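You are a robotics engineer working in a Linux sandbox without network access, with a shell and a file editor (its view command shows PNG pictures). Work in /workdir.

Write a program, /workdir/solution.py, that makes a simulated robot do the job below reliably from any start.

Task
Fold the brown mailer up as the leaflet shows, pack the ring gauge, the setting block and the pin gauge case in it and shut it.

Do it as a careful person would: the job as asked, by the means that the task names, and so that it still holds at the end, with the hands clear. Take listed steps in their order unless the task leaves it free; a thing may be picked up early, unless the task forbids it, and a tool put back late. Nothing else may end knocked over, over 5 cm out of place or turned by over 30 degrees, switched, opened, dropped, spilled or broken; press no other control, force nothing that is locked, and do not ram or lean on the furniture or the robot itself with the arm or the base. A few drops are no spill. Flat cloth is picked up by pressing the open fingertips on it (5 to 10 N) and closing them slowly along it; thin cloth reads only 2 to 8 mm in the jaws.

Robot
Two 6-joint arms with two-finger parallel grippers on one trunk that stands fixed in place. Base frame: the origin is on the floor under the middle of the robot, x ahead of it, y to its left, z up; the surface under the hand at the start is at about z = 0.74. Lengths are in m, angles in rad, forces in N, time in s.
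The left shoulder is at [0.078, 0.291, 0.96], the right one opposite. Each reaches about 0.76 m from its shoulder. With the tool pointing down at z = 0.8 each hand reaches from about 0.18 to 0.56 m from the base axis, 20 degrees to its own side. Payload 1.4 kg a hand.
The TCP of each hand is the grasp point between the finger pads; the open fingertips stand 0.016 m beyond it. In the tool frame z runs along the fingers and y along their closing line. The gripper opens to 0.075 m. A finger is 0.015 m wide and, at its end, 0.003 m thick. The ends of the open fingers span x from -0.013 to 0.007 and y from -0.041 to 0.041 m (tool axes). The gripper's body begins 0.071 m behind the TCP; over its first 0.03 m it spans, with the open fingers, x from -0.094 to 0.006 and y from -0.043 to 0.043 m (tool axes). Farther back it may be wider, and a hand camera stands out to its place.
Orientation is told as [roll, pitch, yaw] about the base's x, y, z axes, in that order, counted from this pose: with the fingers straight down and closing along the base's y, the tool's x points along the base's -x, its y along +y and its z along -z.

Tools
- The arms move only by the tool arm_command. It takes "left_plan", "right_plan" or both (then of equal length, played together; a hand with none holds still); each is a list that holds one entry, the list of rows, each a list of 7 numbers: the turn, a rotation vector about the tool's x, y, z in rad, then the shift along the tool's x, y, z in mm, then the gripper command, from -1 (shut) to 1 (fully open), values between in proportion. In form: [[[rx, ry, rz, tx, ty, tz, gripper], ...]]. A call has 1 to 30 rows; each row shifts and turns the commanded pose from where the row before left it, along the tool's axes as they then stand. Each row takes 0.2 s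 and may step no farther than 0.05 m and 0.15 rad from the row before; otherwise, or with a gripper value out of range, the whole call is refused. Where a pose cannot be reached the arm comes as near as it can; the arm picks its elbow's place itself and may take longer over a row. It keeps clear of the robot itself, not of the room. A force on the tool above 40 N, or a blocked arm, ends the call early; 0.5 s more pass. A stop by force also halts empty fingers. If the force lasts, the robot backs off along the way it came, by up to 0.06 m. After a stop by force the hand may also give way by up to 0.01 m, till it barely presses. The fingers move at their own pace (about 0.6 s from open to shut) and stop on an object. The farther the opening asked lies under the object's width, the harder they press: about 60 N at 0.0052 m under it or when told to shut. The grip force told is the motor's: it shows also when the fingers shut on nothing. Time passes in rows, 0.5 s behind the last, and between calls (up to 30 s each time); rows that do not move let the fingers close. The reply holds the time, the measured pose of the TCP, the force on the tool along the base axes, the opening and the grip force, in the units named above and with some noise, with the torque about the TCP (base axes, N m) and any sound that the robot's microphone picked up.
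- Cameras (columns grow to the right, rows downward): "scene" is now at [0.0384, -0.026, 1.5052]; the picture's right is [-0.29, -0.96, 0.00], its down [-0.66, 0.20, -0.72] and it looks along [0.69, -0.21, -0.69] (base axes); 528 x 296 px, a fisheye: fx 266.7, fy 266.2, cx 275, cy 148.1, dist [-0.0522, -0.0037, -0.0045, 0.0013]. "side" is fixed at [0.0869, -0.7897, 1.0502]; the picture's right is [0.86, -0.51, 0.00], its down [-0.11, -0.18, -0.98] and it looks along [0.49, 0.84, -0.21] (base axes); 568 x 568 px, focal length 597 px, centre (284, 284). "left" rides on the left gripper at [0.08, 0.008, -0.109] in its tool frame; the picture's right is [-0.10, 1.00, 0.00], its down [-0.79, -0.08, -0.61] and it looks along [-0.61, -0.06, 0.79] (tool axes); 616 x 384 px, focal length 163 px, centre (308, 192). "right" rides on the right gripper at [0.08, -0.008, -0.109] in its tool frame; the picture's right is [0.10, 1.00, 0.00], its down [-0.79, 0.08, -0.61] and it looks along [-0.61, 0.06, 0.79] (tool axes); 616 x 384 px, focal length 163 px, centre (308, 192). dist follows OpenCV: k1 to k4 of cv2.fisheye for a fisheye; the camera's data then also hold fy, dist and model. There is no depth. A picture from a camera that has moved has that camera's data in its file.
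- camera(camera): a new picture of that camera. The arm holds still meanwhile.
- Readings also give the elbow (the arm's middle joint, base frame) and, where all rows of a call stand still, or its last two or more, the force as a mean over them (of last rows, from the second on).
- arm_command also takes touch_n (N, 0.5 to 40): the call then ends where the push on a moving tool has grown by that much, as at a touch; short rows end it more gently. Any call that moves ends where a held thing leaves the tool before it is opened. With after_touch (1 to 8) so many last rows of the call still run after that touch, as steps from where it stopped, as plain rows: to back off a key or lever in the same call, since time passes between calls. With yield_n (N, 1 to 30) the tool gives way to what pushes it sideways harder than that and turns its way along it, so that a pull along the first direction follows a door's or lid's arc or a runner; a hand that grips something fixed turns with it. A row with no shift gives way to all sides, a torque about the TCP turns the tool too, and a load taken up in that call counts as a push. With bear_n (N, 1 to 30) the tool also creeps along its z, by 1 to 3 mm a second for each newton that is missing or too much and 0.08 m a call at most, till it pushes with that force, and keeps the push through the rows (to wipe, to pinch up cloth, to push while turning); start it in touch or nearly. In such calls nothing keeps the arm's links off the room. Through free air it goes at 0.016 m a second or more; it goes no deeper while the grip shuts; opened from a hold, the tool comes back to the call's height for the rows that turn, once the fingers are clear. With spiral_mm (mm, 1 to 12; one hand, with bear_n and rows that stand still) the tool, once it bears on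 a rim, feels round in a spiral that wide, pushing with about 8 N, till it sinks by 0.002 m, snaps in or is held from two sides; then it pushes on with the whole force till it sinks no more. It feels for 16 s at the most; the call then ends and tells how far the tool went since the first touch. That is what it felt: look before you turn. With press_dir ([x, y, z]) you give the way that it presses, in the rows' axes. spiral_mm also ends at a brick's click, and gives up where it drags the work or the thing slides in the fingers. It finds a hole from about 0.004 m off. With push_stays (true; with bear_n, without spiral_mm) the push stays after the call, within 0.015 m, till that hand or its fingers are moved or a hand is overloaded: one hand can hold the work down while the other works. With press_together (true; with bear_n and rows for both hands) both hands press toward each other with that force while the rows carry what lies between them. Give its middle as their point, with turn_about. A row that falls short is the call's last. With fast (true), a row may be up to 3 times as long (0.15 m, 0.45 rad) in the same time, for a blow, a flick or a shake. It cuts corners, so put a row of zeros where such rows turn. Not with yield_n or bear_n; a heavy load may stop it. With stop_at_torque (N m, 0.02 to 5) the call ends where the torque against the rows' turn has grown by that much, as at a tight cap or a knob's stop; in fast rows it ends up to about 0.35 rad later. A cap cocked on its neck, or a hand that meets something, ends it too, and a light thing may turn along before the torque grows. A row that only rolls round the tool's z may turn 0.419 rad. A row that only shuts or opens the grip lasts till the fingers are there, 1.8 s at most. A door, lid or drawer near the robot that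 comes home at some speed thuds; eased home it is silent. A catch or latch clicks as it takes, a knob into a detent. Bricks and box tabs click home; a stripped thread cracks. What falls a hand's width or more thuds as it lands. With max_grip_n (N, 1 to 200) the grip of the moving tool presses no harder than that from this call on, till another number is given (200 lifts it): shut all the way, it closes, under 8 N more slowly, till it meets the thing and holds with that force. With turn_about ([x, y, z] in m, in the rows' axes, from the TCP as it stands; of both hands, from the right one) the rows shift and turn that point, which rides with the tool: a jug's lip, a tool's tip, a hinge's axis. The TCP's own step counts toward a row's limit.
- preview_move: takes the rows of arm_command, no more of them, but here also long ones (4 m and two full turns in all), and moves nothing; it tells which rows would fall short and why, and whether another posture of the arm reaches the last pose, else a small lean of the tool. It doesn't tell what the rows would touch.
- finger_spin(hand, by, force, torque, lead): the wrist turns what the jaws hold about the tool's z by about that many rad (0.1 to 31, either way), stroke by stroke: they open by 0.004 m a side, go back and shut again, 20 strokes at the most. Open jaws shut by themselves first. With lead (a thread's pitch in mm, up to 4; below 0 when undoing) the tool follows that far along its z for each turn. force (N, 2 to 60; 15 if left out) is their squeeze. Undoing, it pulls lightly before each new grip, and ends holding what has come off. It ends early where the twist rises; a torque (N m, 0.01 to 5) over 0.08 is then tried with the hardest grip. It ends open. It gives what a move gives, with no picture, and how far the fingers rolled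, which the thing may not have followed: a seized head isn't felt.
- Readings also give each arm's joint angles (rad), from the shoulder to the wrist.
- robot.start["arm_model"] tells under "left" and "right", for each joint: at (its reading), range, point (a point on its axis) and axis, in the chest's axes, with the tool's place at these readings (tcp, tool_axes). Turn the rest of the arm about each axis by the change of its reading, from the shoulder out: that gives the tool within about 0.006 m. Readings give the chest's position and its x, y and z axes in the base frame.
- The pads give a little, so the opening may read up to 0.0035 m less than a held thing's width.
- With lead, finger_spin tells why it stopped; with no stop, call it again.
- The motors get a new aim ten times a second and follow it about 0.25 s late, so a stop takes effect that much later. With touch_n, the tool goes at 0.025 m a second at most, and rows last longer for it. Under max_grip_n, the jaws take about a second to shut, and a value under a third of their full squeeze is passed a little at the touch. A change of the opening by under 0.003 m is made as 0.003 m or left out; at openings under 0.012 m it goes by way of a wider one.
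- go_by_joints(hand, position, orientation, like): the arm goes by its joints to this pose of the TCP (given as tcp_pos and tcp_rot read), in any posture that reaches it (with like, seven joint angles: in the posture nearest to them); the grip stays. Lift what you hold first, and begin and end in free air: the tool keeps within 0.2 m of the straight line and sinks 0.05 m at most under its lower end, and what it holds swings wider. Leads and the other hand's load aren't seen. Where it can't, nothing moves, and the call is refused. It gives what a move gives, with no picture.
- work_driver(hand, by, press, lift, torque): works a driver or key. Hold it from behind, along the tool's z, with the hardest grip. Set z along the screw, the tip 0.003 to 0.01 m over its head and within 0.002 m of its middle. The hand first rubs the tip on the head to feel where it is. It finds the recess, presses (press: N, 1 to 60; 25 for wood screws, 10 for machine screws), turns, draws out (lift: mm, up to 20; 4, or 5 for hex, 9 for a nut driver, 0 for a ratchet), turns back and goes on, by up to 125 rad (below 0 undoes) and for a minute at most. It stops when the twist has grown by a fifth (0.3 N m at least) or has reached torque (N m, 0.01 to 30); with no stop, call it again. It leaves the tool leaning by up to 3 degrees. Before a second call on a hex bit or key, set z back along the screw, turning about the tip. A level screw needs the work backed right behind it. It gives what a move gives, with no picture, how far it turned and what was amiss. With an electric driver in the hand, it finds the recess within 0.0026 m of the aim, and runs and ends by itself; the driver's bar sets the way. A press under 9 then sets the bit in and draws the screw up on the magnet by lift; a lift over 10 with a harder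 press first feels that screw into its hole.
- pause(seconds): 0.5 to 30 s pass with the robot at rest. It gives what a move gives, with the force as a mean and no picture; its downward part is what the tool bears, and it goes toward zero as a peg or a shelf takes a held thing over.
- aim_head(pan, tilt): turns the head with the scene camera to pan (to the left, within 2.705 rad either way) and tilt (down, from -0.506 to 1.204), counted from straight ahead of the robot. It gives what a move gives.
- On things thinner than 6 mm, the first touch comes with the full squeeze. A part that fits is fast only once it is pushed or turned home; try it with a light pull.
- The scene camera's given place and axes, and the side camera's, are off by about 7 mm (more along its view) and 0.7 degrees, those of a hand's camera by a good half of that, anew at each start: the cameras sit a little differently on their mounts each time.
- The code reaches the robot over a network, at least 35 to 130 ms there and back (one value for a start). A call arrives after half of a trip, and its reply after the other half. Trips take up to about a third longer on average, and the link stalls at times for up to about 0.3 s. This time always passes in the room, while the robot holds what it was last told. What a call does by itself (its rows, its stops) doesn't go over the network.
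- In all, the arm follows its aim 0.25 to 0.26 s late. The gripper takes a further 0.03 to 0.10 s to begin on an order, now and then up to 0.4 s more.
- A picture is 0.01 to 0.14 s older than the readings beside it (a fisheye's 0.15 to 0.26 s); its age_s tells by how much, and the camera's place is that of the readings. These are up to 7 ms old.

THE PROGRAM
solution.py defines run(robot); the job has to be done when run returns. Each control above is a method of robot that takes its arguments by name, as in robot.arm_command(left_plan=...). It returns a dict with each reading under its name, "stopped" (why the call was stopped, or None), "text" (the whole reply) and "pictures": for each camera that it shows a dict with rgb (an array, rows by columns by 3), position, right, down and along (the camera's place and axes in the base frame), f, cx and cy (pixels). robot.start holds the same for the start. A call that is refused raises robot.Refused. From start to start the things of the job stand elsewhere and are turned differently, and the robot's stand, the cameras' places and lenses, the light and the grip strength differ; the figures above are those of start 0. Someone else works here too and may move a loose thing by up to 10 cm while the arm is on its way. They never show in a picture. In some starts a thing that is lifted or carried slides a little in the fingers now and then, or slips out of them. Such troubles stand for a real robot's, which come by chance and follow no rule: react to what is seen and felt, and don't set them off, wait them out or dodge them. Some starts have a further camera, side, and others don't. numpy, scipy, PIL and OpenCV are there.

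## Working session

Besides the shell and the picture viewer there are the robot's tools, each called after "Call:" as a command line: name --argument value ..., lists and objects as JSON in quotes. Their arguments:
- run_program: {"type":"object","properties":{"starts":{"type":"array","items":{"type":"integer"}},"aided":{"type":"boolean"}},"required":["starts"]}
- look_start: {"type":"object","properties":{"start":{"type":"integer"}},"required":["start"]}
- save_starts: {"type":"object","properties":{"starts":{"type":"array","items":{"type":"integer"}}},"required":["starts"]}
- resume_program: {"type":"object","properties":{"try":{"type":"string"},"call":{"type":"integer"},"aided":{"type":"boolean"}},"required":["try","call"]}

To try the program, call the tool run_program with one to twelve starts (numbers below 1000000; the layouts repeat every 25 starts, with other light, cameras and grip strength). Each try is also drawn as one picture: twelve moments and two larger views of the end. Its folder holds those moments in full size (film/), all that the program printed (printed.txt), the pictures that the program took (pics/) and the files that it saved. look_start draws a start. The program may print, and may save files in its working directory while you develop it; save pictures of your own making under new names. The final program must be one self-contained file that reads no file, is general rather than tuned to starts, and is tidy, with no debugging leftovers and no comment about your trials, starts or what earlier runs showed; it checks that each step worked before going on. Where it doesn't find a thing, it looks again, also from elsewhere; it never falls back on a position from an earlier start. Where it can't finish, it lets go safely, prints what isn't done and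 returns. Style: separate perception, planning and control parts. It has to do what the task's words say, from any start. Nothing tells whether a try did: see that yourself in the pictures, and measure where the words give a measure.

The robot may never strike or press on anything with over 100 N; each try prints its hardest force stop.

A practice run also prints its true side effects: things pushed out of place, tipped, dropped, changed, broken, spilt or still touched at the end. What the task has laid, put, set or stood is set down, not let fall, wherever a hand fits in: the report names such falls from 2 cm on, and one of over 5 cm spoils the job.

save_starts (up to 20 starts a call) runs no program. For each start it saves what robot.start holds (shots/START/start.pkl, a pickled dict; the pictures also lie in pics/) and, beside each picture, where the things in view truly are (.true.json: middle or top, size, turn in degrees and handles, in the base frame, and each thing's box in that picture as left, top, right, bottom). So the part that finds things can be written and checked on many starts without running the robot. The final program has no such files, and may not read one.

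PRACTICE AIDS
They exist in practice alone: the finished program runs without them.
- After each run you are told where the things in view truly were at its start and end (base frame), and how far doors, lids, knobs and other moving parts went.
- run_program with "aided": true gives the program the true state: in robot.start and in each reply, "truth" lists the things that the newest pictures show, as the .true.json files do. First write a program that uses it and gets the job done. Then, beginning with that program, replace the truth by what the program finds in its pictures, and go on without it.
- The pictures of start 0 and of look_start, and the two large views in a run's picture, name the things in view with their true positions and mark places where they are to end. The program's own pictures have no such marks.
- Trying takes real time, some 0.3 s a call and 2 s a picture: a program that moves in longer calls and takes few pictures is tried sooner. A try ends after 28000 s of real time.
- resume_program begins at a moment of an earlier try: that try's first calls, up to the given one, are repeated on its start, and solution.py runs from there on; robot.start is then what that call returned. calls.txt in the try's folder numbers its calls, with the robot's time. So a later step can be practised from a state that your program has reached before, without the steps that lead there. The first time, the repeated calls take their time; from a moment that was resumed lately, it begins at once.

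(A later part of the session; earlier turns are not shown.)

```bash
cd /workdir; cat src/f_job.py
```

```text
# ----------------------------------------------------------------------------------------------------------------
# The job
# ----------------------------------------------------------------------------------------------------------------

TABLE = flat_frame(0, 0, 0)
HEAD_TILT = 1.1
TRIES, MISHAPS = 5, 10


class Job:
    """Does the steps in their order, looks after each, and repeats one that did not work."""

    def __init__(self, robot):
        self.robot, self.calibration = robot, Calibration()
        self.hands = Hands(robot, self.calibration)
        self.box = self.bench = self.places = self.place = self.held = self.lid = None
        self.angles, self.gauges, self.mishaps = dict(FLAT), {}, 0

    def steps(self):
        return [('find the mailer', self.survey),
                ('clear the gauges out of the way', self.clear_table),
                ('raise the back wall', self.raise_back),
                ('raise the front wall', self.raise_front),
                ('crease the back wall', self.crease_back),
                ('fold the left ears in', lambda: self.fold_ears('left')),
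                ('fold the right ears in', lambda: self.fold_ears('right')),
                ('stand the end walls upright', self.stand_end_walls),
                ('bend the lid out of the way', self.bend_lid_back),
                ('lock the left side wall', lambda: self.roll_side('left')),
                ('lock the right side wall', lambda: self.roll_side('right')),
                *((f'pack the {name}', lambda name=name: self.pack(name)) for name in GAUGES),
                ('fold the wings in', self.fold_wings),
                ('shut the lid', self.shut_lid)]

    # --- looking

    def picture(self, camera):
        reply = self.robot.camera(camera=camera)
        return self.calibration.correct(Picture(camera, reply['pictures'][camera], {**self.hands.reply, **reply}))

    def look(self, expected=None):
        """Measures the box frame, and the folds that expected names, each with its likely angle and its range."""
        expected = expected or {}
        pictures = [self.picture(camera) for camera in ('scene', *(SIDE if expected else ()))]
        self.angles.update({name: likely for name, (likely, _, _) in expected.items()})
        self.box, self.angles = track_mailer(pictures, self.box, self.angles, {n: e[1:] for n, e in expected.items()})

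    def gauge_picture(self, camera, name):
        """A picture in which the mailer and the other gauges count as hidden."""
        picture, frames = self.picture(camera), panel_frames(self.box, self.angles)
        picture.robot += [(frames[part], panel.solid) for part, panel in PANELS.items()]
        picture.robot += [(frame, GAUGES[other].margin) for other, frame in self.gauges.items() if other != name]
        return picture

    def locate(self, name):
        """Seeks a gauge all over the bench: with the head and both hands, from two postures."""
        area = self.bench.near - 40, self.bench.far + 60, self.bench.right - 60, self.bench.left - 20
        for posture in (PARK, LOOK_OUT):
            self.both(TABLE, [posture])
            for camera in ('scene', *SIDE):
                found = find_gauge(self.gauge_picture(camera, name), name, area, 0.5)
                if found:
                    self.gauges[name] = found
                    return
        raise Trouble(f'the {name} is nowhere to be seen')

    # --- acting

    def do(self, hand, strokes):
        self.hands.perform(hand, self.box, strokes)

    def both(self, frame, ways, step=30):
        self.hands.move({hand: [way.for_hand(hand).out_of(frame) for way in ways] for hand in SIDE}, step)

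    def each(self, ways, step):
        """Moves both hands together, each through its own waypoints in the box frame."""
        self.hands.move({hand: [way.for_hand(hand).out_of(self.box) for way in ways[hand]] for hand in SIDE}, step)

    def in_box(self, hand):
        """A hand's waypoint in the box frame, told for the left hand."""
        return self.hands.aim(hand).out_of(self.box.inverse()).for_hand(hand)

    def hold(self, hand, where):
        """Holds the blank down with one hand, after dragging it back if it has strayed."""
        self.drag_to(self.place, 3)
        if self.held != (hand, where):
            self.let_go()
            self.held = hand, where
            self.do(hand, plan_hold(HOLDS[where]))

    def let_go(self):
        if self.held:
            (hand, where), self.held = self.held, None
            self.do(hand, (plan_release if where in HOLDS else plan_unclamp)(self.in_box(hand)))
            self.look()

    def count(self, mishap):
        self.mishaps += 1
        if self.mishaps > MISHAPS:
            raise Trouble(f'too much went wrong; at last {mishap}')
        print('Trying again:', mishap)

    def recover(self):
        """Takes both hands off the work after a move that went wrong."""
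        self.held, self.hands.carrying = None, False
        for hand in SIDE:
            with suppress(Trouble):
                self.hands.back_off(hand)
        for hand in SIDE:
            with suppress(Trouble):
                self.do(hand, [Stroke(30, [STANDBY])])

    def insist(self, action, expected, done):
        """Repeats an action until the pictures show what it is meant to do."""
        for _ in range(TRIES):
            try:
                action()
            except Mishap as mishap:
                self.count(mishap)
                self.recover()
            self.look(expected)
            if done():
                return
        raise Trouble(f'{TRIES} tries did not do it' + ''.join(f', {name} at {self.angles[name]:.0f}' for name in expected))

    def drag_to(self, goal, slack=1.4):
        def there(slack=slack):
            return (np.abs(flat_pose(self.box) - flat_pose(goal)) < slack * vec(5, 9, 2)).all()

        def drag():
            hold = drag_hold(self.box)
            self.both(self.box, [hold.pressing(0, 0, 0).shifted(0, 0, z) for z in (90, 5)])
            self.both(self.box, [hold], 5)
            for _ in range(8):
                before = self.hands.tips()
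                self.hands.move(drag_leg({hand: self.hands.aim(hand) for hand in SIDE}, before, self.box, goal), 5)
                self.box = carried_along(self.box, before, self.hands.tips())
                self.look()
                if there(1):
                    break
            resting = {hand: self.hands.aim(hand)._replace(tip=tip, force=NO_FORCE) for hand, tip in self.hands.tips().items()}
            self.hands.move({hand: [resting[hand].shifted(0, 0, z) for z in (0, 8, 40, 90)] for hand in SIDE}, 12)
            self.both(self.box, [STANDBY])
        self.place = goal
        if not there():
            self.let_go()
            self.insist(drag, {}, there)

    # --- getting ready

    def survey(self):
        """Finds the blank and the bench, and calibrates both arms against the blank's outline."""
        self.robot.aim_head(pan=0, tilt=HEAD_TILT)
        for posture in (PARK, LOOK_OUT):
            self.both(TABLE, [posture])
            overview = self.picture('scene')
            self.box = find_blank(overview)
            if self.box:
                break
        else:
            raise Trouble('the blank is nowhere to be seen')
        self.box = self.calibration.learn(overview, self.box)
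        self.bench = find_bench(overview, self.box)
        above = flat_frame(np.clip(self.box.p[0], 345, 390), work_places(self.bench)[0].p[1], 0)
        for hand in SIDE:
            for view in CALIBRATION_WAYS:
                self.hands.perform(hand, above, [Stroke(30, [view] * 2)])
                self.box = self.calibration.learn(self.picture(hand), self.box)
            self.hands.perform(hand, TABLE, [Stroke(30, [PARK])])
            if sum(picture.camera == hand for picture, _, _ in self.calibration.sights) < 5:
                raise Trouble(f'the {hand} camera did not make out the blank')
        self.bench = find_bench(self.picture('scene'), self.box)
        self.places = work_places(self.bench)

    def clear_table(self):
        for name in reversed(GAUGES):
            self.locate(name)
        in_the_way = folding_space(self.box, self.places)
        for name in GAUGES:
            for _ in range(TRIES):
                if not in_the_way(name, self.gauges[name].p) or not self.shift_gauge(name, in_the_way):
                    break
        self.both(self.box, [STANDBY])
        self.look()

    # --- folding the tray

    def raise_back(self):
        def lift_wing():
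            self.hold('right', 'lid')
            self.do('left', plan_wing_lift(self.angles['left wing']))

        def lift_back():
            if self.angles['left wing'] < 12:
                self.insist(lift_wing, {'left wing': (24, 0, 45)}, lambda: self.angles['left wing'] >= 12)
            self.hold('right', 'base against the back' if self.box.p[0] > 295 else 'base near the beam')
            self.do('left', plan_back_lift())

        def bend_back():
            self.hold('right', 'side')
            self.do('left', plan_back_crease(self.angles['back'], False))
        self.drag_to(self.places[0])
        self.insist(lift_back, {'back': (45, 0, 70), 'lid': (0, -10, 40), 'left wing': (24, 0, 45)}, lambda: self.angles['back'] > 22)
        self.insist(bend_back, {'back': (62, 30, 85), 'lid': (0, -10, 40)}, lambda: self.angles['back'] > 45)

    def raise_front(self):
        def lift():
            self.drag_to(self.place, 3)
            self.let_go()
            self.look({'back': (52, 25, 80)})
            back, hold = self.angles['back'], HOLDS['base against the front']
            self.do('right', plan_front_wait())
            self.do('left', plan_rock(back, self.angles['front']))
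            self.do('right', [Stroke(5, [under_front(24)])])
            self.do('left', [Stroke(5, [on_lid(back + 8)])] + plan_hold(hold)[:1])
            self.held = 'left', 'base against the front'
            self.each({'left': [hold], 'right': [under_front(24, inward=4, lift=3.5)]}, 10)
            self.do('right', plan_front_lift())

        def crease():
            self.hold('right', 'side')
            self.do('left', plan_front_crease(self.angles['front']))
        self.drag_to(self.places[1])
        self.insist(lift, {'front': (40, 0, 70)}, lambda: self.angles['front'] > 22)
        self.insist(crease, {'front': (70, 20, 100)}, lambda: self.angles['front'] > 55)

    def crease_back(self):
        def crease():
            self.hold('right', 'side')
            self.do('left', plan_back_crease(self.angles['back'], True))
        self.insist(crease, {'back': (80, 40, 105), 'lid': (0, -10, 40)}, lambda: self.angles['back'] > 62)

    def fold_ears(self, hand):
        for end, wall in ((1, 'back'), (-1, 'front')):
            def fold():
                self.hold(OTHER[hand], 'side')
                self.do(hand, plan_ear(end))
            ear = f'{hand} {wall} ear'
            self.insist(fold, {wall: (70, 40, 100), ear: (92, 0, 130)}, lambda: self.angles[ear] > 75)

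    def stand_end_walls(self):
        """Leaves the right hand clamping its ears, which holds both end walls upright."""
        def stand():
            self.hold('left', 'side')
            self.do('right', plan_back_upright() + plan_front_upright() + plan_ear_clamp())
            self.do('left', plan_release(self.in_box('left')))
            self.held = 'right', 'ears'
        walls = {'front': (90, 55, 100), 'back': (90, 55, 100)}
        if self.held != ('right', 'ears'):
            self.insist(stand, walls, lambda: self.held and self.angles['front'] > 70 and self.angles['back'] > 83)

    def steady_tray(self, hand):
        """Holds the tray, with its end walls upright, for the other hand to work on it."""
        if hand == 'right':
            self.stand_end_walls()
        elif self.held != (hand, 'wall'):
            self.do(hand, plan_wall_clamp())
            self.let_go()
            self.held = hand, 'wall'

    def bend_lid_back(self):
        def bend():
            self.steady_tray('right')
            if self.angles['left wing'] > 10:
                self.do('left', plan_lid_push(142, 125, 110))
            self.do('left', plan_lid_push(10, 140, 122))
        self.insist(bend, {'lid': (-15, -40, 20), 'left wing': (2, -25, 40)},
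                    lambda: self.angles['lid'] < -6 and self.angles['left wing'] < 14)

    def roll_side(self, hand):
        outer, ridge, inner = (f'{hand} {part}' for part in ('outer', 'ridge', 'inner'))

        def curl():
            self.steady_tray(OTHER[hand])
            self.do(hand, plan_curl(side_edge_height(hand, self.angles)))

        def roll():
            self.steady_tray(OTHER[hand])
            self.hands.clicks = 0
            self.do(hand, plan_roll())
            self.hands.arms[hand].contact = RIDGE_CONTACT
            self.do(hand, plan_ridge_press())
            for force in range(14, 36, 2):
                if self.hands.clicks < 2:
                    self.do(hand, [Stroke(3, [on_ridge(17, 0, force)] * 2)])
            self.do(hand, plan_ridge_release())
            self.hands.arms[hand].contact = FINGERTIP
        self.insist(curl, {inner: (20, 0, 60), ridge: (10, 0, 40)}, lambda: side_edge_height(hand, self.angles) > 25)
        self.insist(roll, {outer: (90, 0, 95), ridge: (90, 0, 100), inner: (90, 0, 120)}, lambda: self.hands.clicks >= 2)

    # --- packing

    def surroundings(self):
        return Surroundings(self.bench, self.box, self.angles, self.gauges)

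    def take(self, name, leans):
        """Grips a gauge and lifts it a little. Gives the grasp, or None if the gauge cannot be reached so."""
        for _ in range(2 * TRIES):
            grasp = self.surroundings().grasp(name, leans)
            if not grasp:
                return None
            hand, at = grasp.hand, grasp.way
            self.hands.move({hand: [hover(at, 130), hover(at, 60)]})
            x, y, _ = self.gauges[name].p
            seen = find_gauge(self.gauge_picture(hand, name), name, (x - 30, x + 30, y - 30, y + 30), 0.45)
            if seen:
                self.gauges[name] = seen
                again = self.surroundings().grasp(name, leans)
                if not again or again.hand != hand or np.trace(again.way.R.T @ at.R) < 2.8:
                    self.hands.move({hand: [hover(at, 130)]})
                    continue
                grasp, at = again, again.way
                shut = GAUGES[name].width - 10
                self.hands.follow({hand: [hover(at, 30), at.shifted(0, 0, 6), at]}, 10)
                down = self.hands.aim(hand)
                self.hands.move({hand: [down.opened(shut + 10)] + [down.opened(shut)] * 3 + [down.opened(shut).shifted(0, 0, 12)]}, 5)
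                if self.hands.grips(hand, GAUGES[name].width):
                    self.hands.carrying = True
                    return grasp
                self.hands.move({hand: [down.opened(shut), down]}, 6)
            self.hands.move({hand: [hover(at, 130)]})
            self.locate(name)
        raise Trouble(f'the {name} could not be gripped')

    def set_down(self, name, hand, at, heights, gap):
        """Lowers a held gauge until it bears on what is under it, and opens the jaws by a gap."""
        at = at.opened(GAUGES[name].width - 10)
        self.hands.follow({hand: [at.shifted(0, 0, z) for z in heights]}, 10)
        down = self.hands.aim(hand).shifted(0, 0, -heights[-1])
        self.hands.move({hand: [down.pressing(0, 0, -3)]}, 3)
        self.hands.carrying = False
        free = down.opened(GAUGES[name].width + gap)._replace(tip=self.hands.tip(hand) + UP)
        self.hands.move({hand: [down, free, free]}, 3)
        self.hands.move({hand: [free.shifted(0, 0, 25), free.shifted(0, 0, 105)]}, 10)

    def shift_gauge(self, name, in_the_way):
        """Moves a gauge, low over the table, to a free place within easy reach. Tells whether it could be reached."""
        grasp = self.take(name, (-12, 0, 12, PACKING_LEAN, 36, 46))
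        if grasp:
            try:
                at = self.surroundings().parking_way(name, grasp, in_the_way)
                held = self.hands.aim(grasp.hand)
                self.hands.move({grasp.hand: [held.shifted(0, 0, 20), at.opened(held.width).shifted(0, 0, 35)]}, 15)
                self.set_down(name, grasp.hand, at, (20, 5), 24)
            except Dropped as trouble:
                print('Trying again:', trouble)
                self.hands.carrying = False
                self.hands.back_off(grasp.hand)
            self.locate(name)
        return grasp is not None

    def pack(self, name):
        self.let_go()
        for _ in range(TRIES):
            self.locate(name)
            grasp = self.take(name, (PACKING_LEAN,))
            if not grasp:
                if not self.shift_gauge(name, folding_space(self.box, [self.box] * 2)):
                    raise Trouble(f'the {name} is out of reach')
                continue
            hand, at = grasp.hand, slot_way(name, self.box)
            beside = at.shifted(*(self.box.R[:, 1] * (SIDE[hand] * 200 - SLOTS[name])))
            try:
                self.hands.move({hand: [self.hands.aim(hand).shifted(0, 0, 20), beside.shifted(0, 0, 30),
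                                        beside.shifted(0, 0, 100), at.shifted(0, 0, 100)]}, 20)
                self.set_down(name, hand, at, (85, 50, 18, 5), 6)
            except Dropped as trouble:
                print('Trying again:', trouble)
                self.hands.carrying = False
                self.hands.back_off(hand)
                continue
            seen = find_gauge(self.picture(hand), name, (at.tip[0] - 25, at.tip[0] + 25, at.tip[1] - 20, at.tip[1] + 20), 0.3, CARD)
            self.hands.move({hand: [beside.shifted(0, 0, 110).opened(60)]})
            del self.gauges[name]
            print(name, seen and self.box.local(seen.p).round())
            return
        raise Trouble(f'the {name} could not be packed')

    # --- shutting

    def fold_wing(self, hand, lid):
        """Folds a wing while the other hand, which holds the lid, pushes back."""
        self.do(hand, plan_wing_approach(lid))
        ways, holder = [way.for_hand(hand).out_of(self.box) for way in wing_fold_ways(lid)], self.hands.aim(OTHER[hand])
        self.hands.move({hand: ways, OTHER[hand]: [holder.pressing(*(holder.force - 0.6 * way.force)) for way in ways]}, 6)

    def fold_wings(self):
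        self.both(self.box, [STANDBY])
        self.look({'lid': (-12, -35, 10), 'tuck': (0, -20, 30)})
        self.lid = lid = np.clip(self.angles['lid'], -14, -6)
        self.do('right', plan_tuck_clamp(lid))
        self.fold_wing('left', lid)
        self.do('left', [Stroke(4, [bearing(wing_way(lid, 180), 14)])])
        self.do('right', plan_tuck_unclamp(lid))
        self.fold_wing('right', lid)
        self.do('right', plan_wing_release(lid))
        self.look({'lid': (lid, -25, 10), 'left wing': (175, 170, 178), 'right wing': (98, 40, 130)})

    def shut_lid(self):
        lid = self.lid
        self.do('right', plan_tuck_fold(lid))
        self.do('left', plan_wing_release(lid))
        self.look({'lid': (lid, -25, 10), 'tuck': (110, 60, 130), 'left wing': (98, 40, 130)})
        self.do('right', plan_shut(lid))
        self.look({'lid': (90, 20, 95), 'tuck': (90, 40, 120)})
        if self.angles['lid'] < 78:
            raise Trouble('the lid does not stay shut')


def run(robot):
    job = Job(robot)
    steps = job.steps()
    for number, (name, step) in enumerate(steps):
        try:
            step()
        except (Trouble, robot.Refused) as trouble:
            print(f'Could not {name}: {trouble}. Not done:', '; '.join(name for name, _ in steps[number:]))
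            job.recover()
            return
    print('The mailer is folded, packed and shut.')
```

```bash
cd /workdir; cat src/d_plan.py
```

```text
# ----------------------------------------------------------------------------------------------------------------
# Planning: strokes in the box frame. All are told for the left hand; the right hand plays them mirrored.
# ----------------------------------------------------------------------------------------------------------------

UP, NO_FORCE, MIRROR = vec(0, 0, 1), vec(0, 0, 0), vec(1, -1, 1)
OPEN = 75.0
PAD = 7                 # half the width of a fingertip
HINGE_X, WALL_Y, WALL_HEIGHT, LID_LENGTH = 61.5, 100, 74.5, 119


class Way(namedtuple('Way', 'tip R width force', defaults=(0.0, NO_FORCE))):
    """A waypoint: the point between the fingertips, the tool's axes, the opening and the force to press with."""

    def shifted(self, *shift):
        return self._replace(tip=self.tip + shift)

    def pressing(self, *force):
        return self._replace(force=vec(*force))

    def opened(self, width):
        return self._replace(width=float(width))

    def out_of(self, frame):
        """The same waypoint, given in a frame, told in that frame's parent."""
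        return Way(frame.point(self.tip), frame.R @ self.R, self.width, frame.R @ self.force)

    def for_hand(self, hand):
        flip = MIRROR if hand == 'right' else np.ones(3)
        return Way(self.tip * flip, self.R * np.outer(flip, flip), self.width, self.force * flip)

    def toward(self, other, part):
        spin = Rotation.from_matrix(self.R.T @ other.R).as_rotvec()
        return Way(self.tip + (other.tip - self.tip) * part, self.R @ Rotation.from_rotvec(spin * part).as_matrix(),
                   self.width + (other.width - self.width) * part, self.force + (other.force - self.force) * part)

    def joints(self, hand):
        return inverse(hand, Frame(self.tip - self.R @ FINGERTIP, self.R))

    def within_reach(self, hand):
        """The same waypoint, leaned as little as is needed to keep the joints off their ends."""
        way = self
        for _ in range(20):
            if way.joints(hand)[1] > 4:
                break
            leaned = (way._replace(R=turn(axis, step) @ way.R) for axis in range(3) for step in (-1.5, 1.5))
            way = max(leaned, key=lambda way: way.joints(hand)[1])
        return way


# step: mm a row. grip: the most that the jaws may press. stray: how far from its aim the tip may end.
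Stroke = namedtuple('Stroke', 'step ways grip stray', defaults=(None, None))


def attitude(camera, out, back):
    """Tool axes. camera: where the hand's camera stands (180 toward the robot, 90 toward the hand's own side);
    out and back: how far the hand leans to its own side and toward the robot."""
    return turn(0, -out) @ turn(1, -back) @ turn(2, camera - 180) @ TOOL_DOWN


def way(tip, lean, width=0, force=NO_FORCE):
    return Way(vec(*tip), attitude(*lean), float(width), vec(*force))


def sweep(first, last, step):
    return np.linspace(first, last, int(np.ceil(abs(last - first) / step)) + 1)


PARK = way((370, 345, 265), (180, -12, 15))                 # in the table frame: out of the head camera's view
LOOK_OUT = way((340, 250, 220), (180, 0, 20), OPEN)         # in the table frame: a second place to look from
STANDBY = way((0, 240, 120), (110, 28, 8), 70)
CALIBRATION_WAYS = [way(tip, lean, OPEN) for tip, lean in (
    ((20, 170, 110), (180, 0, 0)), ((50, 60, 90), (180, 10, 30)), ((60, 180, 100), (180, 55, 12)),
    ((0, 60, 100), (235, 30, 15)), ((10, 40, 80), (140, 15, 25)), ((-40, 110, 90), (90, 10, 10)),
    ((10, 190, 110), (90, 42, 0)), ((70, 180, 100), (72, 45, 22)), ((70, 130, 130), (100, 65, 8)))]


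def work_places(bench):
    """Where the blank has to lie to raise its lid, and where for all the rest: clear of the leaflet, the table's
    edge, the wall and the robot's own beam."""
    y = min(0, bench.left - 500)
    return [flat_frame(x, y, 0) for x in (min(max(335, bench.near + 35), bench.far - 335), max(375, bench.near + 70))]


# --- holding and dragging the flat parts

def touch_down(x, y, lean, width, force):
    """The waypoint with the lowest corner of the fingertips on flat card."""
    axes = attitude(*lean)
    return Way(vec(x, y, CARD + PAD * abs(axes[2, 0]) + (width / 2 + 3) * abs(axes[2, 1])), axes, width, vec(*force))


HOLDS = {'lid': touch_down(190, 5, (160, 35, 30), 0, (0, -3, -12)),
         'base against the back': touch_down(0, -10, (90, 30, 10), 0, (0, 0, -16)),
         'base near the beam': touch_down(0, -10, (90, 30, 3), 0, (0, 0, -16)),
         'base against the front': touch_down(5, 0, (125, 40, -10), 0, (-3, 0, -16)),
         'side': touch_down(-10, 187, (90, 41, 0), 65, (0, 0, -16))}
DRAG_FORCE = vec(0, 0, -5)


def drag_hold(box):
    return touch_down(ramp(box.p[0], 320, 20, 350, 0), 135, (80, 20, 0), 0, DRAG_FORCE)


def plan_hold(hold):
    free = hold.pressing(0, 0, 0)
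    return [Stroke(30, [free.shifted(0, 0, z) for z in (100, 42, 5)]), Stroke(10, [hold.pressing(0, 0, hold.force[2]), hold])]


def plan_release(hold):
    free = hold.pressing(0, 0, 0)
    return [Stroke(15, [free.shifted(0, 0, z) for z in (0, 8, 50)]), Stroke(30, [free.shifted(0, 0, 100), STANDBY])]


def drag_leg(aims, tips, box, goal):
    """The next table-frame waypoints of two hands that press on the blank and drag it toward a goal."""
    def shifts(frame):
        return {hand: frame.point(box.local(tip)) - tip for hand, tip in tips.items()}
    part = min(1, 30 / max(np.linalg.norm(shift) for shift in shifts(goal).values()))
    leg = shifts(flat_frame(*(flat_pose(box) + part * (flat_pose(goal) - flat_pose(box)))))
    return {hand: [aims[hand].shifted(*shift).pressing(*(DRAG_FORCE + 2.5 * shift / max(np.linalg.norm(shift), 8)))]
            for hand, shift in leg.items()}


def carried_along(box, before, after):
    """Where the blank is once two fingertips on it have gone from some places to others."""
    a, b = (np.array([tips[hand] * [1, 1, 0] for hand in SIDE]) for tips in (before, after))
    spin = turn(2, atan2(*(b[0] - b[1])[1::-1]) - atan2(*(a[0] - a[1])[1::-1]))
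    return Frame(b.mean(0) - spin @ a.mean(0), spin).then(box)


# --- lifting a flap off the table by its cut edge, with the inner face of one open finger

def edge_way(hinge, outward, angle, radius, lean, width, lift=0, inward=0, down=0, deep=0):
    """lift, inward and down are forces; deep is how far the fingertip reaches past the edge."""
    radial, normal = outward * cos(angle) + UP * sin(angle), UP * cos(angle) - outward * sin(angle)
    axes = attitude(*lean)
    to_middle = -axes[:, 1] * np.sign(axes[:, 1] @ outward)
    tip = hinge + radius * radial + to_middle * width / 2 + axes[:, 2] * deep + UP * PAD * abs(axes[2, 0])
    return Way(tip, axes, width, normal * lift - radial * inward - UP * down)


def plan_catch(edge, angle, length, down, inward):
    """Brings the finger to the edge of a flap: along the table if the flap lies on or near it."""
    down *= ramp(angle, 2, 1, 4, 0.3, 9, 0.3, 10, 0)
    beside = edge(angle, length + 8)
    slide = [edge(angle, length + 8 * (1 - k), down=down * (0.7 + 0.3 * k), inward=inward * k) for k in sweep(0, 1, 0.125)]
    return [Stroke(30, [beside.shifted(0, 0, 60), beside.shifted(0, 0, 8)]),
            Stroke(5, [beside] + slide + slide[-1:] * 2 + [edge(angle, length, down=down / 2, inward=inward)])]


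def gap_under(angle, length):
    """How far a fingertip can reach below the edge of a flap that has been lifted before."""
    return np.clip(length * sin(angle), 0, 11)


def plan_wing_lift(angle):
    """Bends the lid's wing up, so that fingers can slide under the lid."""
    def edge(a, radius=65.5, **forces):
        return edge_way(vec(203, 92, 0), vec(0, 1, 0), a, radius, (180, 7 + 0.3 * a, 20), 70, deep=gap_under(angle, 65), **forces)

    def rise(first, last):
        return [edge(a, inward=ramp(a, 20, 8, 50, 5.6), lift=ramp(a, 0, 0, 14, 3)) for a in sweep(first, last, 5)]
    off = edge(25, 76)
    return [Stroke(30, [way((150, 190, 100), (180, 7, 20), 70)]), *plan_catch(edge, angle, 65.5, 6, 8),
            Stroke(8, rise(angle, 30), stray=22), Stroke(8, rise(30, 66)),
            Stroke(8, [edge(40, inward=4, lift=1), edge(25, inward=1), off, off.shifted(0, 0, 15), off.shifted(0, 0, 50)]),
            Stroke(30, [STANDBY])]


def front_edge(angle, radius, y, width, out=5, **more):
    lean = (90, out, ramp(angle, 20, 22, 45, 24, 90, 10, 136, 8, 160, 0))
    return edge_way(vec(-HINGE_X, y, 0), vec(-1, 0, 0), angle, radius, lean, width, **more)


ABOVE_FRONT = way((-100, 150, 125), (90, 15, 7), 50)


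def under_front(angle, radius=73, **forces):
    return front_edge(angle, radius, 60, ramp(angle, 25, OPEN, 50, 42), 10, deep=ramp(angle, 35, 19, 70, 14), **forces)


def plan_front_wait():
    waiting = under_front(24).shifted(-24, 0, 0)
    return [Stroke(30, [ABOVE_FRONT, waiting.shifted(0, 0, 70), waiting.shifted(0, 0, 20)]), Stroke(10, [waiting])]


def on_lid(angle):
    return way(vec(HINGE_X, 30, HINGE_Z) + turn(1, -angle) @ vec(140, 0, 5.5), (110, 22, 22))


def plan_rock(back, front):
    """Presses the raised lid back a little: the blank rocks on the back wall's foot, and its front leaves the table."""
    return [Stroke(30, [way((40, 150, 160), (110, 25, 15)), on_lid(back + 12)]), Stroke(6, [on_lid(back - ramp(front, 8, 14, 22, 9))])]


def plan_front_lift():
    rise = [under_front(a, inward=ramp(a, 30, 4, 55, 4, 80, 0), lift=ramp(a, 30, 3.5, 70, 4.5)) for a in sweep(24, 85, 5)]
    return [Stroke(7, rise), Stroke(10, [under_front(70), under_front(55), under_front(42), under_front(42, 84), under_front(48, 110)]),
            Stroke(30, [ABOVE_FRONT, STANDBY])]


def plan_front_crease(angle):
    """Folds the front wall far over, since card springs about halfway back."""
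    def push(a, force):
        return front_edge(a, ramp(a, 75, 73, 105, 58), -45, ramp(a, 80, 40, 130, 50), 26, lift=force, deep=ramp(a, 75, 13, 105, 0),
                          inward=min(force, ramp(a, 50, 0, 60, 2.5, 100, 2.5, 115, 0)))
    start = min(angle, 60) - 5
    return [Stroke(30, [ABOVE_FRONT, push(start, 0).shifted(-8, 0, 50)]), Stroke(12, [push(start, 0).shifted(-8, 0, 0)]),
            Stroke(8, [push(a, ramp(a, start, 0, 80, 4)) for a in sweep(start, 134, 7)]), Stroke(4, [push(150, 19)] * 4),
            Stroke(10, [push(a, ramp(a, 70, 0, 136, 4)) for a in sweep(134, 55, 8)]),
            Stroke(30, [push(55, 0).shifted(-5, 0, 50), ABOVE_FRONT, STANDBY])]


def side_edge_height(hand, angles):
    inner = PANELS[f'{hand} inner']
    return panel_frames(flat_frame(0, 0, 0), angles)[f'{hand} inner'].point(vec(*inner.outline[-1], 0))[2]


def plan_curl(height):
    """Bends the inner side wall, whose edge is at some height, further up, so that fingers can slide under it."""
    angle = ramp(height, 0, 0, 26, 20)

    def edge(a, radius=75, **forces):
        lean = (180, ramp(a, 0, 8, 50, 23, 84, 20), 22)
        return edge_way(vec(-12, 179, 0), vec(0, 1, 0), a, radius, lean, 45, deep=gap_under(angle, 75), **forces)
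    rise = [edge(a, inward=ramp(a, 25, 7, 50, 5, 84, 3), lift=ramp(a, 0, 0, 20, 2.2)) for a in sweep(angle, 84, 4)]
    return [*plan_catch(edge, angle, 75, 2.5, 9), Stroke(8, rise),
            Stroke(8, [edge(67, inward=2, lift=1), edge(50, inward=1), edge(34), edge(34, 95)]), Stroke(30, [STANDBY.shifted(0, 40, 0)])]


# --- the back wall and the lid, pushed from behind

def behind_back(angle, radius, y, lean, force=0):
    radial, normal = vec(cos(angle), 0, sin(angle)), vec(-sin(angle), 0, cos(angle))
    tip = vec(HINGE_X, y, HINGE_Z) + radius * radial - ramp(angle, 0, 1.4, 60, 4, 120, 3, 180, 1.4) * normal
    return way(tip, lean, 0, force * normal)


def plan_back_lift():
    """Slides shut fingers under the raised wing and the lid, and lifts them with the back wall."""
    def push(a, force):
        return behind_back(a, ramp(a, 0, 140, 90, 135), 70, (180, ramp(a, 10, 58, 25, 66, 100, 60), ramp(a, 0, 10, 60, 5, 90, 0)), force)
    lean = (180, 54, 10)
    return [Stroke(30, [way((190, 200, 80), (180, 40, 15)), way((200, 185, 30), lean)]),
            Stroke(10, [way((200, 175, 11), lean), way((200, 122, 10), lean)]),
            Stroke(7, [way((200, 102, 14), (180, 56, 10), 0, (0, -1, 1)), way((199, 82, 22), (180, 58, 10), 0, (0, -1, 1))]),
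            Stroke(10, [push(a, 2) for a in sweep(15, 86, 5)]), Stroke(15, [push(a, 0) for a in sweep(75, 35, 10)]),
            Stroke(30, [push(35, 0).shifted(0, 140, 0), way((100, 260, 130), (170, 45, 10)), STANDBY])]


def plan_back_crease(angle, fully):
    """Pushes the lid over toward the front; fully, it slides down to the back wall and presses that over too."""
    def push(a, force=0):
        lean = (180, ramp(a, 55, 63, 120, 58, 150, 45), ramp(a, 0, 10, 60, 5, 90, 0))
        return behind_back(a, ramp(a, 55, 140, 95, 165), ramp(a, 55, 70, 95, 30), lean, force)
    start = min(angle, 75) - 12
    aside = [way((100, 260, 130), (170, 45, 10)), push(start)._replace(tip=push(start).tip * [1, 0, 1] + [0, 205, 0])]
    strokes = [Stroke(30, aside), Stroke(15, [push(start)]),
               Stroke(10, [push(a, ramp(a, 50, 0, 100, 1.5)) for a in sweep(start, 125, 5)])]
    if fully:
        slide = [behind_back(130, 155, 20, (145, 48, 0), 1.5), behind_back(133, 120, 20, (110, 36, 0), 2),
                 behind_back(134, 85, 20, (100, 30, -3), 3), behind_back(134, 57, 20, (95, 28, -5), 4)]
        strokes += [Stroke(10, slide), Stroke(4, [behind_back(148, 57, 20, (95, 28, -5), 20)] * 4),
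                    Stroke(8, [behind_back(138, 57, 20, (95, 28, -5), 3)]), Stroke(15, slide[::-1])]
    end = push(65 if fully else 50)
    return strokes + [Stroke(18, [push(a) for a in sweep(125, 65 if fully else 50, 10)]),
                      Stroke(30, [end.shifted(0, 145, 0), aside[0], STANDBY])]


def plan_back_upright():
    def push(a, y=132, force=0):
        return behind_back(a, 140, y, (180, 52, 10), force)
    return [Stroke(30, [way((70, 250, 90), (175, 50, 15)), push(52, 210), push(52)]),
            Stroke(8, [push(75), push(95, force=1)]), Stroke(5, [push(72)]),
            Stroke(30, [push(70, 210), way((70, 250, 130), (160, 45, 10)), STANDBY])]


def plan_front_upright():
    def at(x, z, force=0):
        return way((x, 60, z), (95, 22, 8), 0, (force, 0, 0))
    return [Stroke(30, [way((-80, 170, 120), (95, 25, 8)), at(-112, 95), at(-112, 52)]),
            Stroke(6, [at(-85, 54, 0.5), at(-62, 56, 1.5)]), Stroke(4, [at(-86, 56)]), Stroke(30, [at(-92, 110), STANDBY])]


def plan_lid_push(y, z, x):
    """Bends the upright lid, or its wing, backward."""
    def at(x, y, force=0):
        return way((x, y, z), (180, ramp(y, 0, 22, 60, 10), 58), 0, (force, 0, 0))
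    return [Stroke(30, [at(0, 190), at(20, y)]), Stroke(8, [at(x, y, 3)]), Stroke(10, [at(30, y)]), Stroke(30, [at(0, 190), STANDBY])]


# --- the ears

def plan_ear(end):
    """Folds the front (end -1) or back (end 1) ear in, right over to its wall."""
    def lean(a):
        if end < 0:
            return (ramp(a, 0, 253, 45, 240, 90, 240, 135, 100, 180, 90), ramp(a, 0, 36, 60, 42, 135, 45, 180, 32),
                    ramp(a, 0, 7, 40, 16, 90, 16, 112, 24, 135, 0, 180, -18))
        return (ramp(a, 90, 195, 135, 62), ramp(a, 40, 58, 60, 54, 150, 50),
                ramp(a, 0, 30, 30, 34, 90, 34, 110, 38, 135, 24, 150, 22, 180, 28))

    def push(a, force=0, radius=44, gap=0, height=22, least_lean=0):
        wall = ramp(a, 60, 80, 150, 72)
        up, inward = vec(end * cos(wall), 0, sin(wall)), vec(-end * sin(wall), 0, cos(wall))
        radial, normal = vec(0, cos(a), 0) + sin(a) * inward, vec(0, -sin(a), 0) + cos(a) * inward
        tip = vec(end * HINGE_X, WALL_Y, HINGE_Z) + height * up + radius * radial - (6 + gap) * normal
        return way(tip, lean(max(a, least_lean)), 0, force * normal)
    beside = push(0, radius=95, gap=26)
    turn_round = way((-20, 245, 100), (200, 38, 15)) if end < 0 else way((70, 265, 100), (185, 48, 22))
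    back_out = [push(a, ramp(a, 100, 0, 178, 1), least_lean=140) for a in sweep(170, 60, 7.5)]
    return [Stroke(30, [turn_round, beside.shifted(0, 15, 25), beside]), Stroke(15, [push(0, gap=26)]),
            Stroke(7, [push(a, 2) for a in sweep(0, 178, 7.5)]), Stroke(6, back_out),
            Stroke(20, [push(50, radius=90, height=30, least_lean=140)]), Stroke(30, [way((0, 230, 70), (100, 48, 8)), STANDBY])]


def over_ears(x, z, width, down=0):
    return way((x, 98, z), (180, 0, 28), width, (0, 0, -down))


def plan_ear_clamp():
    """Takes both ears of one side between the fingers and presses them down, which stands both end walls upright."""
    return [Stroke(30, [way((-25, 200, 120), (180, 5, 25), 40), over_ears(-30, 110, 40), over_ears(-5, 80, 40)]),
            Stroke(12, [over_ears(8, 26, 40)]), Stroke(4, [over_ears(8, 26, 12)]), Stroke(3, [over_ears(8, 26, 0)] * 6, grip=6),
            Stroke(3, [over_ears(8, 14, 0, 3), over_ears(8, 11, 0, 7), over_ears(8, 11, 0, 11)]),
            Stroke(3, [over_ears(8, 11, 0, 11)] * 4, grip=200)]


def plan_wall_clamp():
    def at(z, width, down=0):
        return way((5, WALL_Y, z), (180, 0, 24), width, (0, 0, -down))
    return [Stroke(30, [way((-25, 200, 120), (180, 5, 25), 40), at(110, 40).shifted(-25, 0, 0)]),
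            Stroke(10, [at(70, 40), at(30, 40), at(26, 20)]), Stroke(4, [at(26, 0)] * 3 + [at(26, 0, 12)])]


def plan_unclamp(clamp):
    free = clamp.pressing(0, 0, 0)
    return [Stroke(5, [free, free.opened(34).shifted(0, 0, 2)], grip=200), Stroke(10, [over_ears(-5, 45, 34), over_ears(-20, 105, 34)]),
            Stroke(30, [way((-25, 200, 120), (180, 5, 25), 40), STANDBY])]


# --- the side walls

def plan_roll():
    """Raises the curled side wall with one finger, rolls its inner half over the ears and pinches both halves."""
    def finger(y, z, out, back, width, force=(0, 0)):
        return way((-2, y + cos(out) * width / 2, z - sin(out) * width / 2), (180, out, back), width, (0, *force))

    def rise(a):
        slope, reach = a + ramp(a, 0, 36, 20, 45), ramp(a, 70, 30, 90, 42)
        y = 103.3 + 78 * cos(a) + reach * cos(slope) + 4 * sin(slope)
        z = HINGE_Z + 78 * sin(a) + reach * sin(slope) - 4 * cos(slope)
        return finger(y, z, ramp(a, 15, 48, 70, 15), ramp(a, 0, 10, 50, 22), ramp(a, 35, 0, 75, OPEN), (-1.2 * sin(slope), 1.2 * cos(slope)))

    def over(a):
        radius, force = ramp(a, 90, 52, 170, 56), ramp(a, 120, 3, 160, 1)
        y, z = WALL_Y - radius * sin(a) + 3 * cos(a), 76 + radius * cos(a) + 2 * sin(a)
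        width = min(OPEN, 105 - y + ramp(a, 100, 26, 125, 10, 150, 0))
        return finger(y, z, ramp(a, 30, 15, 90, 3, 150, 0), 22, width, (-force * cos(a), -force * sin(a)))

    def pinch(width, z=18):
        return way((6, WALL_Y, z), (180, 0, 24), width)
    return [Stroke(30, [finger(285, 60, 30, 0, 0), finger(268, 18, 48, 0, 0)]), Stroke(15, [finger(230, 16, 48, 0, 0)]),
            Stroke(10, [rise(a) for a in sweep(5, 90, 5)]), Stroke(8, [over(a) for a in sweep(60, 120, 10)]),
            Stroke(4, [over(a) for a in sweep(125, 170, 5)] + [pinch(0)] * 4), Stroke(4, [pinch(30, 21).shifted(6, 4, 0)])]


RIDGE_CONTACT = vec(6, 0, -62)      # where the root of the fingers meets the wall's ridge, in the tool frame


def on_ridge(z, width, down=0):
    return way((38, 110, z), (180, -4, 36), width, (0, 0, -down))


def plan_ridge_press():
    """Presses on the ridge while the fingers pinch the wall lightly, so that its tabs find their slots."""
    return [Stroke(4, [on_ridge(28, 36)]), Stroke(3, [on_ridge(19, 36), on_ridge(17, 36, 12), on_ridge(17, 36, 12)]),
            Stroke(3, [on_ridge(17, 0, 12)] * 8, grip=8)]


def plan_ridge_release():
    return [Stroke(4, [on_ridge(17, 40, 10), on_ridge(30, 40)], grip=200), Stroke(10, [over_ears(5, 60, 40), over_ears(-20, 105, 40)]),
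            Stroke(30, [way((-25, 200, 120), (180, 5, 25), 40), STANDBY])]


# --- the lid

def lid_frame(lid):
    """z runs up the lid, x out of its outer face."""
    return Frame(vec(HINGE_X, 0, WALL_HEIGHT), turn(1, -lid))


def tuck_frame(lid, tuck):
    return lid_frame(lid).then(Frame(vec(0, 0, LID_LENGTH), turn(1, -tuck)))


def bearing(way, down):
    return way._replace(force=way.force - down * UP)


def tuck_clamp_way(lid, width, y=58):
    return way((0, y, 32), (90, 52, 0), width).out_of(tuck_frame(lid, 16))


def beside_tuck(lid, y):
    return tuck_clamp_way(lid, 60, y).shifted(12, 0, 0.3 * (y - 58))


def plan_tuck_clamp(lid):
    shut = tuck_clamp_way(lid, 0)
    return [Stroke(30, [way((40, 260, 220), (120, 40, 15), 60), beside_tuck(lid, 130)]), Stroke(12, [beside_tuck(lid, 58)]),
            Stroke(4, [shut, shut, bearing(shut, 10)])]


def plan_tuck_unclamp(lid):
    clear = beside_tuck(lid, 130)
    return [Stroke(8, [tuck_clamp_way(lid, 0), tuck_clamp_way(lid, 30)]), Stroke(15, [clear, clear.shifted(-15, 60, -20)])]


def wing_way(lid, a, force=0, radius=None, gap=0):
    """One finger pushes the wing from behind; the other then passes behind the lid, and both pinch wing and lid."""
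    radius = radius or ramp(a, 60, 44, 130, 32)
    x = -radius * sin(a) + ramp(a, 0, 5 + gap, 60, 3, 90, 0, 130, -2)
    y = 92 + radius * cos(a) + ramp(a, 0, 0, 60, 3, 90, 1.4, 180, 0)
    width = ramp(a, 0, 24, 60, 54, 100, 52, 125, 42) if a < 125 else (a < 178) * max(ramp(a, 125, 12, 160, 1.4) - x, 0)
    lean = (90, ramp(y, 60, 74, 150, 66), ramp(y, 100, 0, 140, 3, 200, 12))
    return way((x + width / 2, y, 38), lean, width, (-cos(a) * force, -sin(a) * force, 0)).out_of(lid_frame(lid))


def plan_wing_approach(lid):
    return [Stroke(30, [way((60, 280, 150), (120, 40, 15), 30), wing_way(lid, 0, radius=100, gap=20), wing_way(lid, 0, gap=20)]),
            Stroke(8, [wing_way(lid, 0)])]


def wing_fold_ways(lid):
    return [wing_way(lid, a, ramp(a, 0, 0, 15, 4, 110, 4.5, 140, 0)) for a in sweep(7.5, 180, 7.5)] + [wing_way(lid, 180)] * 3


def plan_wing_release(lid):
    return [Stroke(4, [wing_way(lid, 180)]), Stroke(8, [wing_way(lid, a) for a in sweep(172.5, 60, 7.5)] + [wing_way(lid, 50, radius=100)]),
            Stroke(30, [way((20, 280, 160), (120, 35, 10), 60), STANDBY])]


def astride(point, tilt, width, force):
    """A hand that comes from the side, with its closing line tilted in the box's x-z plane and centred on a point."""
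    return way((0, 0, PAD * sin(35)), (90, 35, 0), width).out_of(Frame(point, turn(1, -tilt))).pressing(*force)


def tuck_way(lid, tuck, tilt, width=None, gap=0, reach=44, clear=0, fold=0, pull=0, close=0):
    """One finger on the outside of the tuck flap, the other behind the lid. fold presses on the flap, pull along the
    lid and close on it."""
    flap, top = tuck_frame(lid, tuck), lid_frame(lid)
    if width is None:
        width = min((HINGE_Z + reach * sin(tuck) - HINGE_Z * cos(tuck)) / cos(lid - tilt) + gap, OPEN)
    middle = flap.point([HINGE_Z + clear, 0, reach]) + vec(cos(tilt), 0, sin(tilt)) * width / 2
    return astride(middle, tilt, width, -fold * flap.R[:, 0] - pull * top.R[:, 2] - close * top.R[:, 0])


def plan_tuck_fold(lid):
    above = tuck_way(lid, 0, 22, 10, reach=95, clear=25).shifted(0, 60, 0)
    fold = [tuck_way(lid, a, ramp(a, 0, 22, 110, 8), ramp(a, 0, 10, 60, 56), reach=ramp(a, 0, 50, 50, 44),
                     clear=ramp(a, 0, 12, 40, 4, 80, 1, 100, 0), fold=ramp(a, 0, 0, 15, 4.5)) for a in sweep(0, 110, 5)]
    return [Stroke(30, [way((40, 230, 240), (90, 40, 20), 20), above, tuck_way(lid, 0, 22, 10, reach=52, clear=25)]), Stroke(6, fold)]


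def plan_shut(lid):
    """Swings the lid down with the tuck flap pinched to it, lets the flap in behind the front wall and presses."""
    def swing(a, squeeze=0):
        held = tuck_way(a, ramp(a, 0, 110, 20, 116), ramp(a, lid, 8, 10, 0, 30, 2, 66, 32), gap=ramp(a, lid, 12, 15, 0),
                        pull=ramp(a, 0, 3, 35, 0.5), close=ramp(a, 15, 0, 40, 1))
        return held.opened(held.width - squeeze)

    def press(a, tilt, width, force):
        top = lid_frame(a)
        middle = top.point([HINGE_Z, 0, LID_LENGTH - 45]) - vec(cos(tilt), 0, sin(tilt)) * width / 2
        return astride(middle, tilt, width, -force * top.R[:, 0])
    home = [press(a, ramp(a, 70, 25, 90, 15), OPEN, ramp(a, 70, 3, 90, 8)) for a in sweep(74, 90, 4)]
    return [Stroke(5, [swing(a) for a in sweep(lid, 38, 4)[1:]]), Stroke(2, [swing(38, 9)] * 6, grip=12),
            Stroke(4, [swing(a, 9) for a in sweep(38, 66, 3)]), Stroke(3, [press(67, 30, 55, 2)]),
            Stroke(4, [press(70, 25, OPEN, 3)] + home + [press(90, 15, OPEN, 10)] * 2, grip=200),
            Stroke(8, [press(a, 15, OPEN, 0) for a in (90, 75, 50)]), Stroke(30, [way((0, 250, 170), (110, 25, 10), OPEN), STANDBY])]
```

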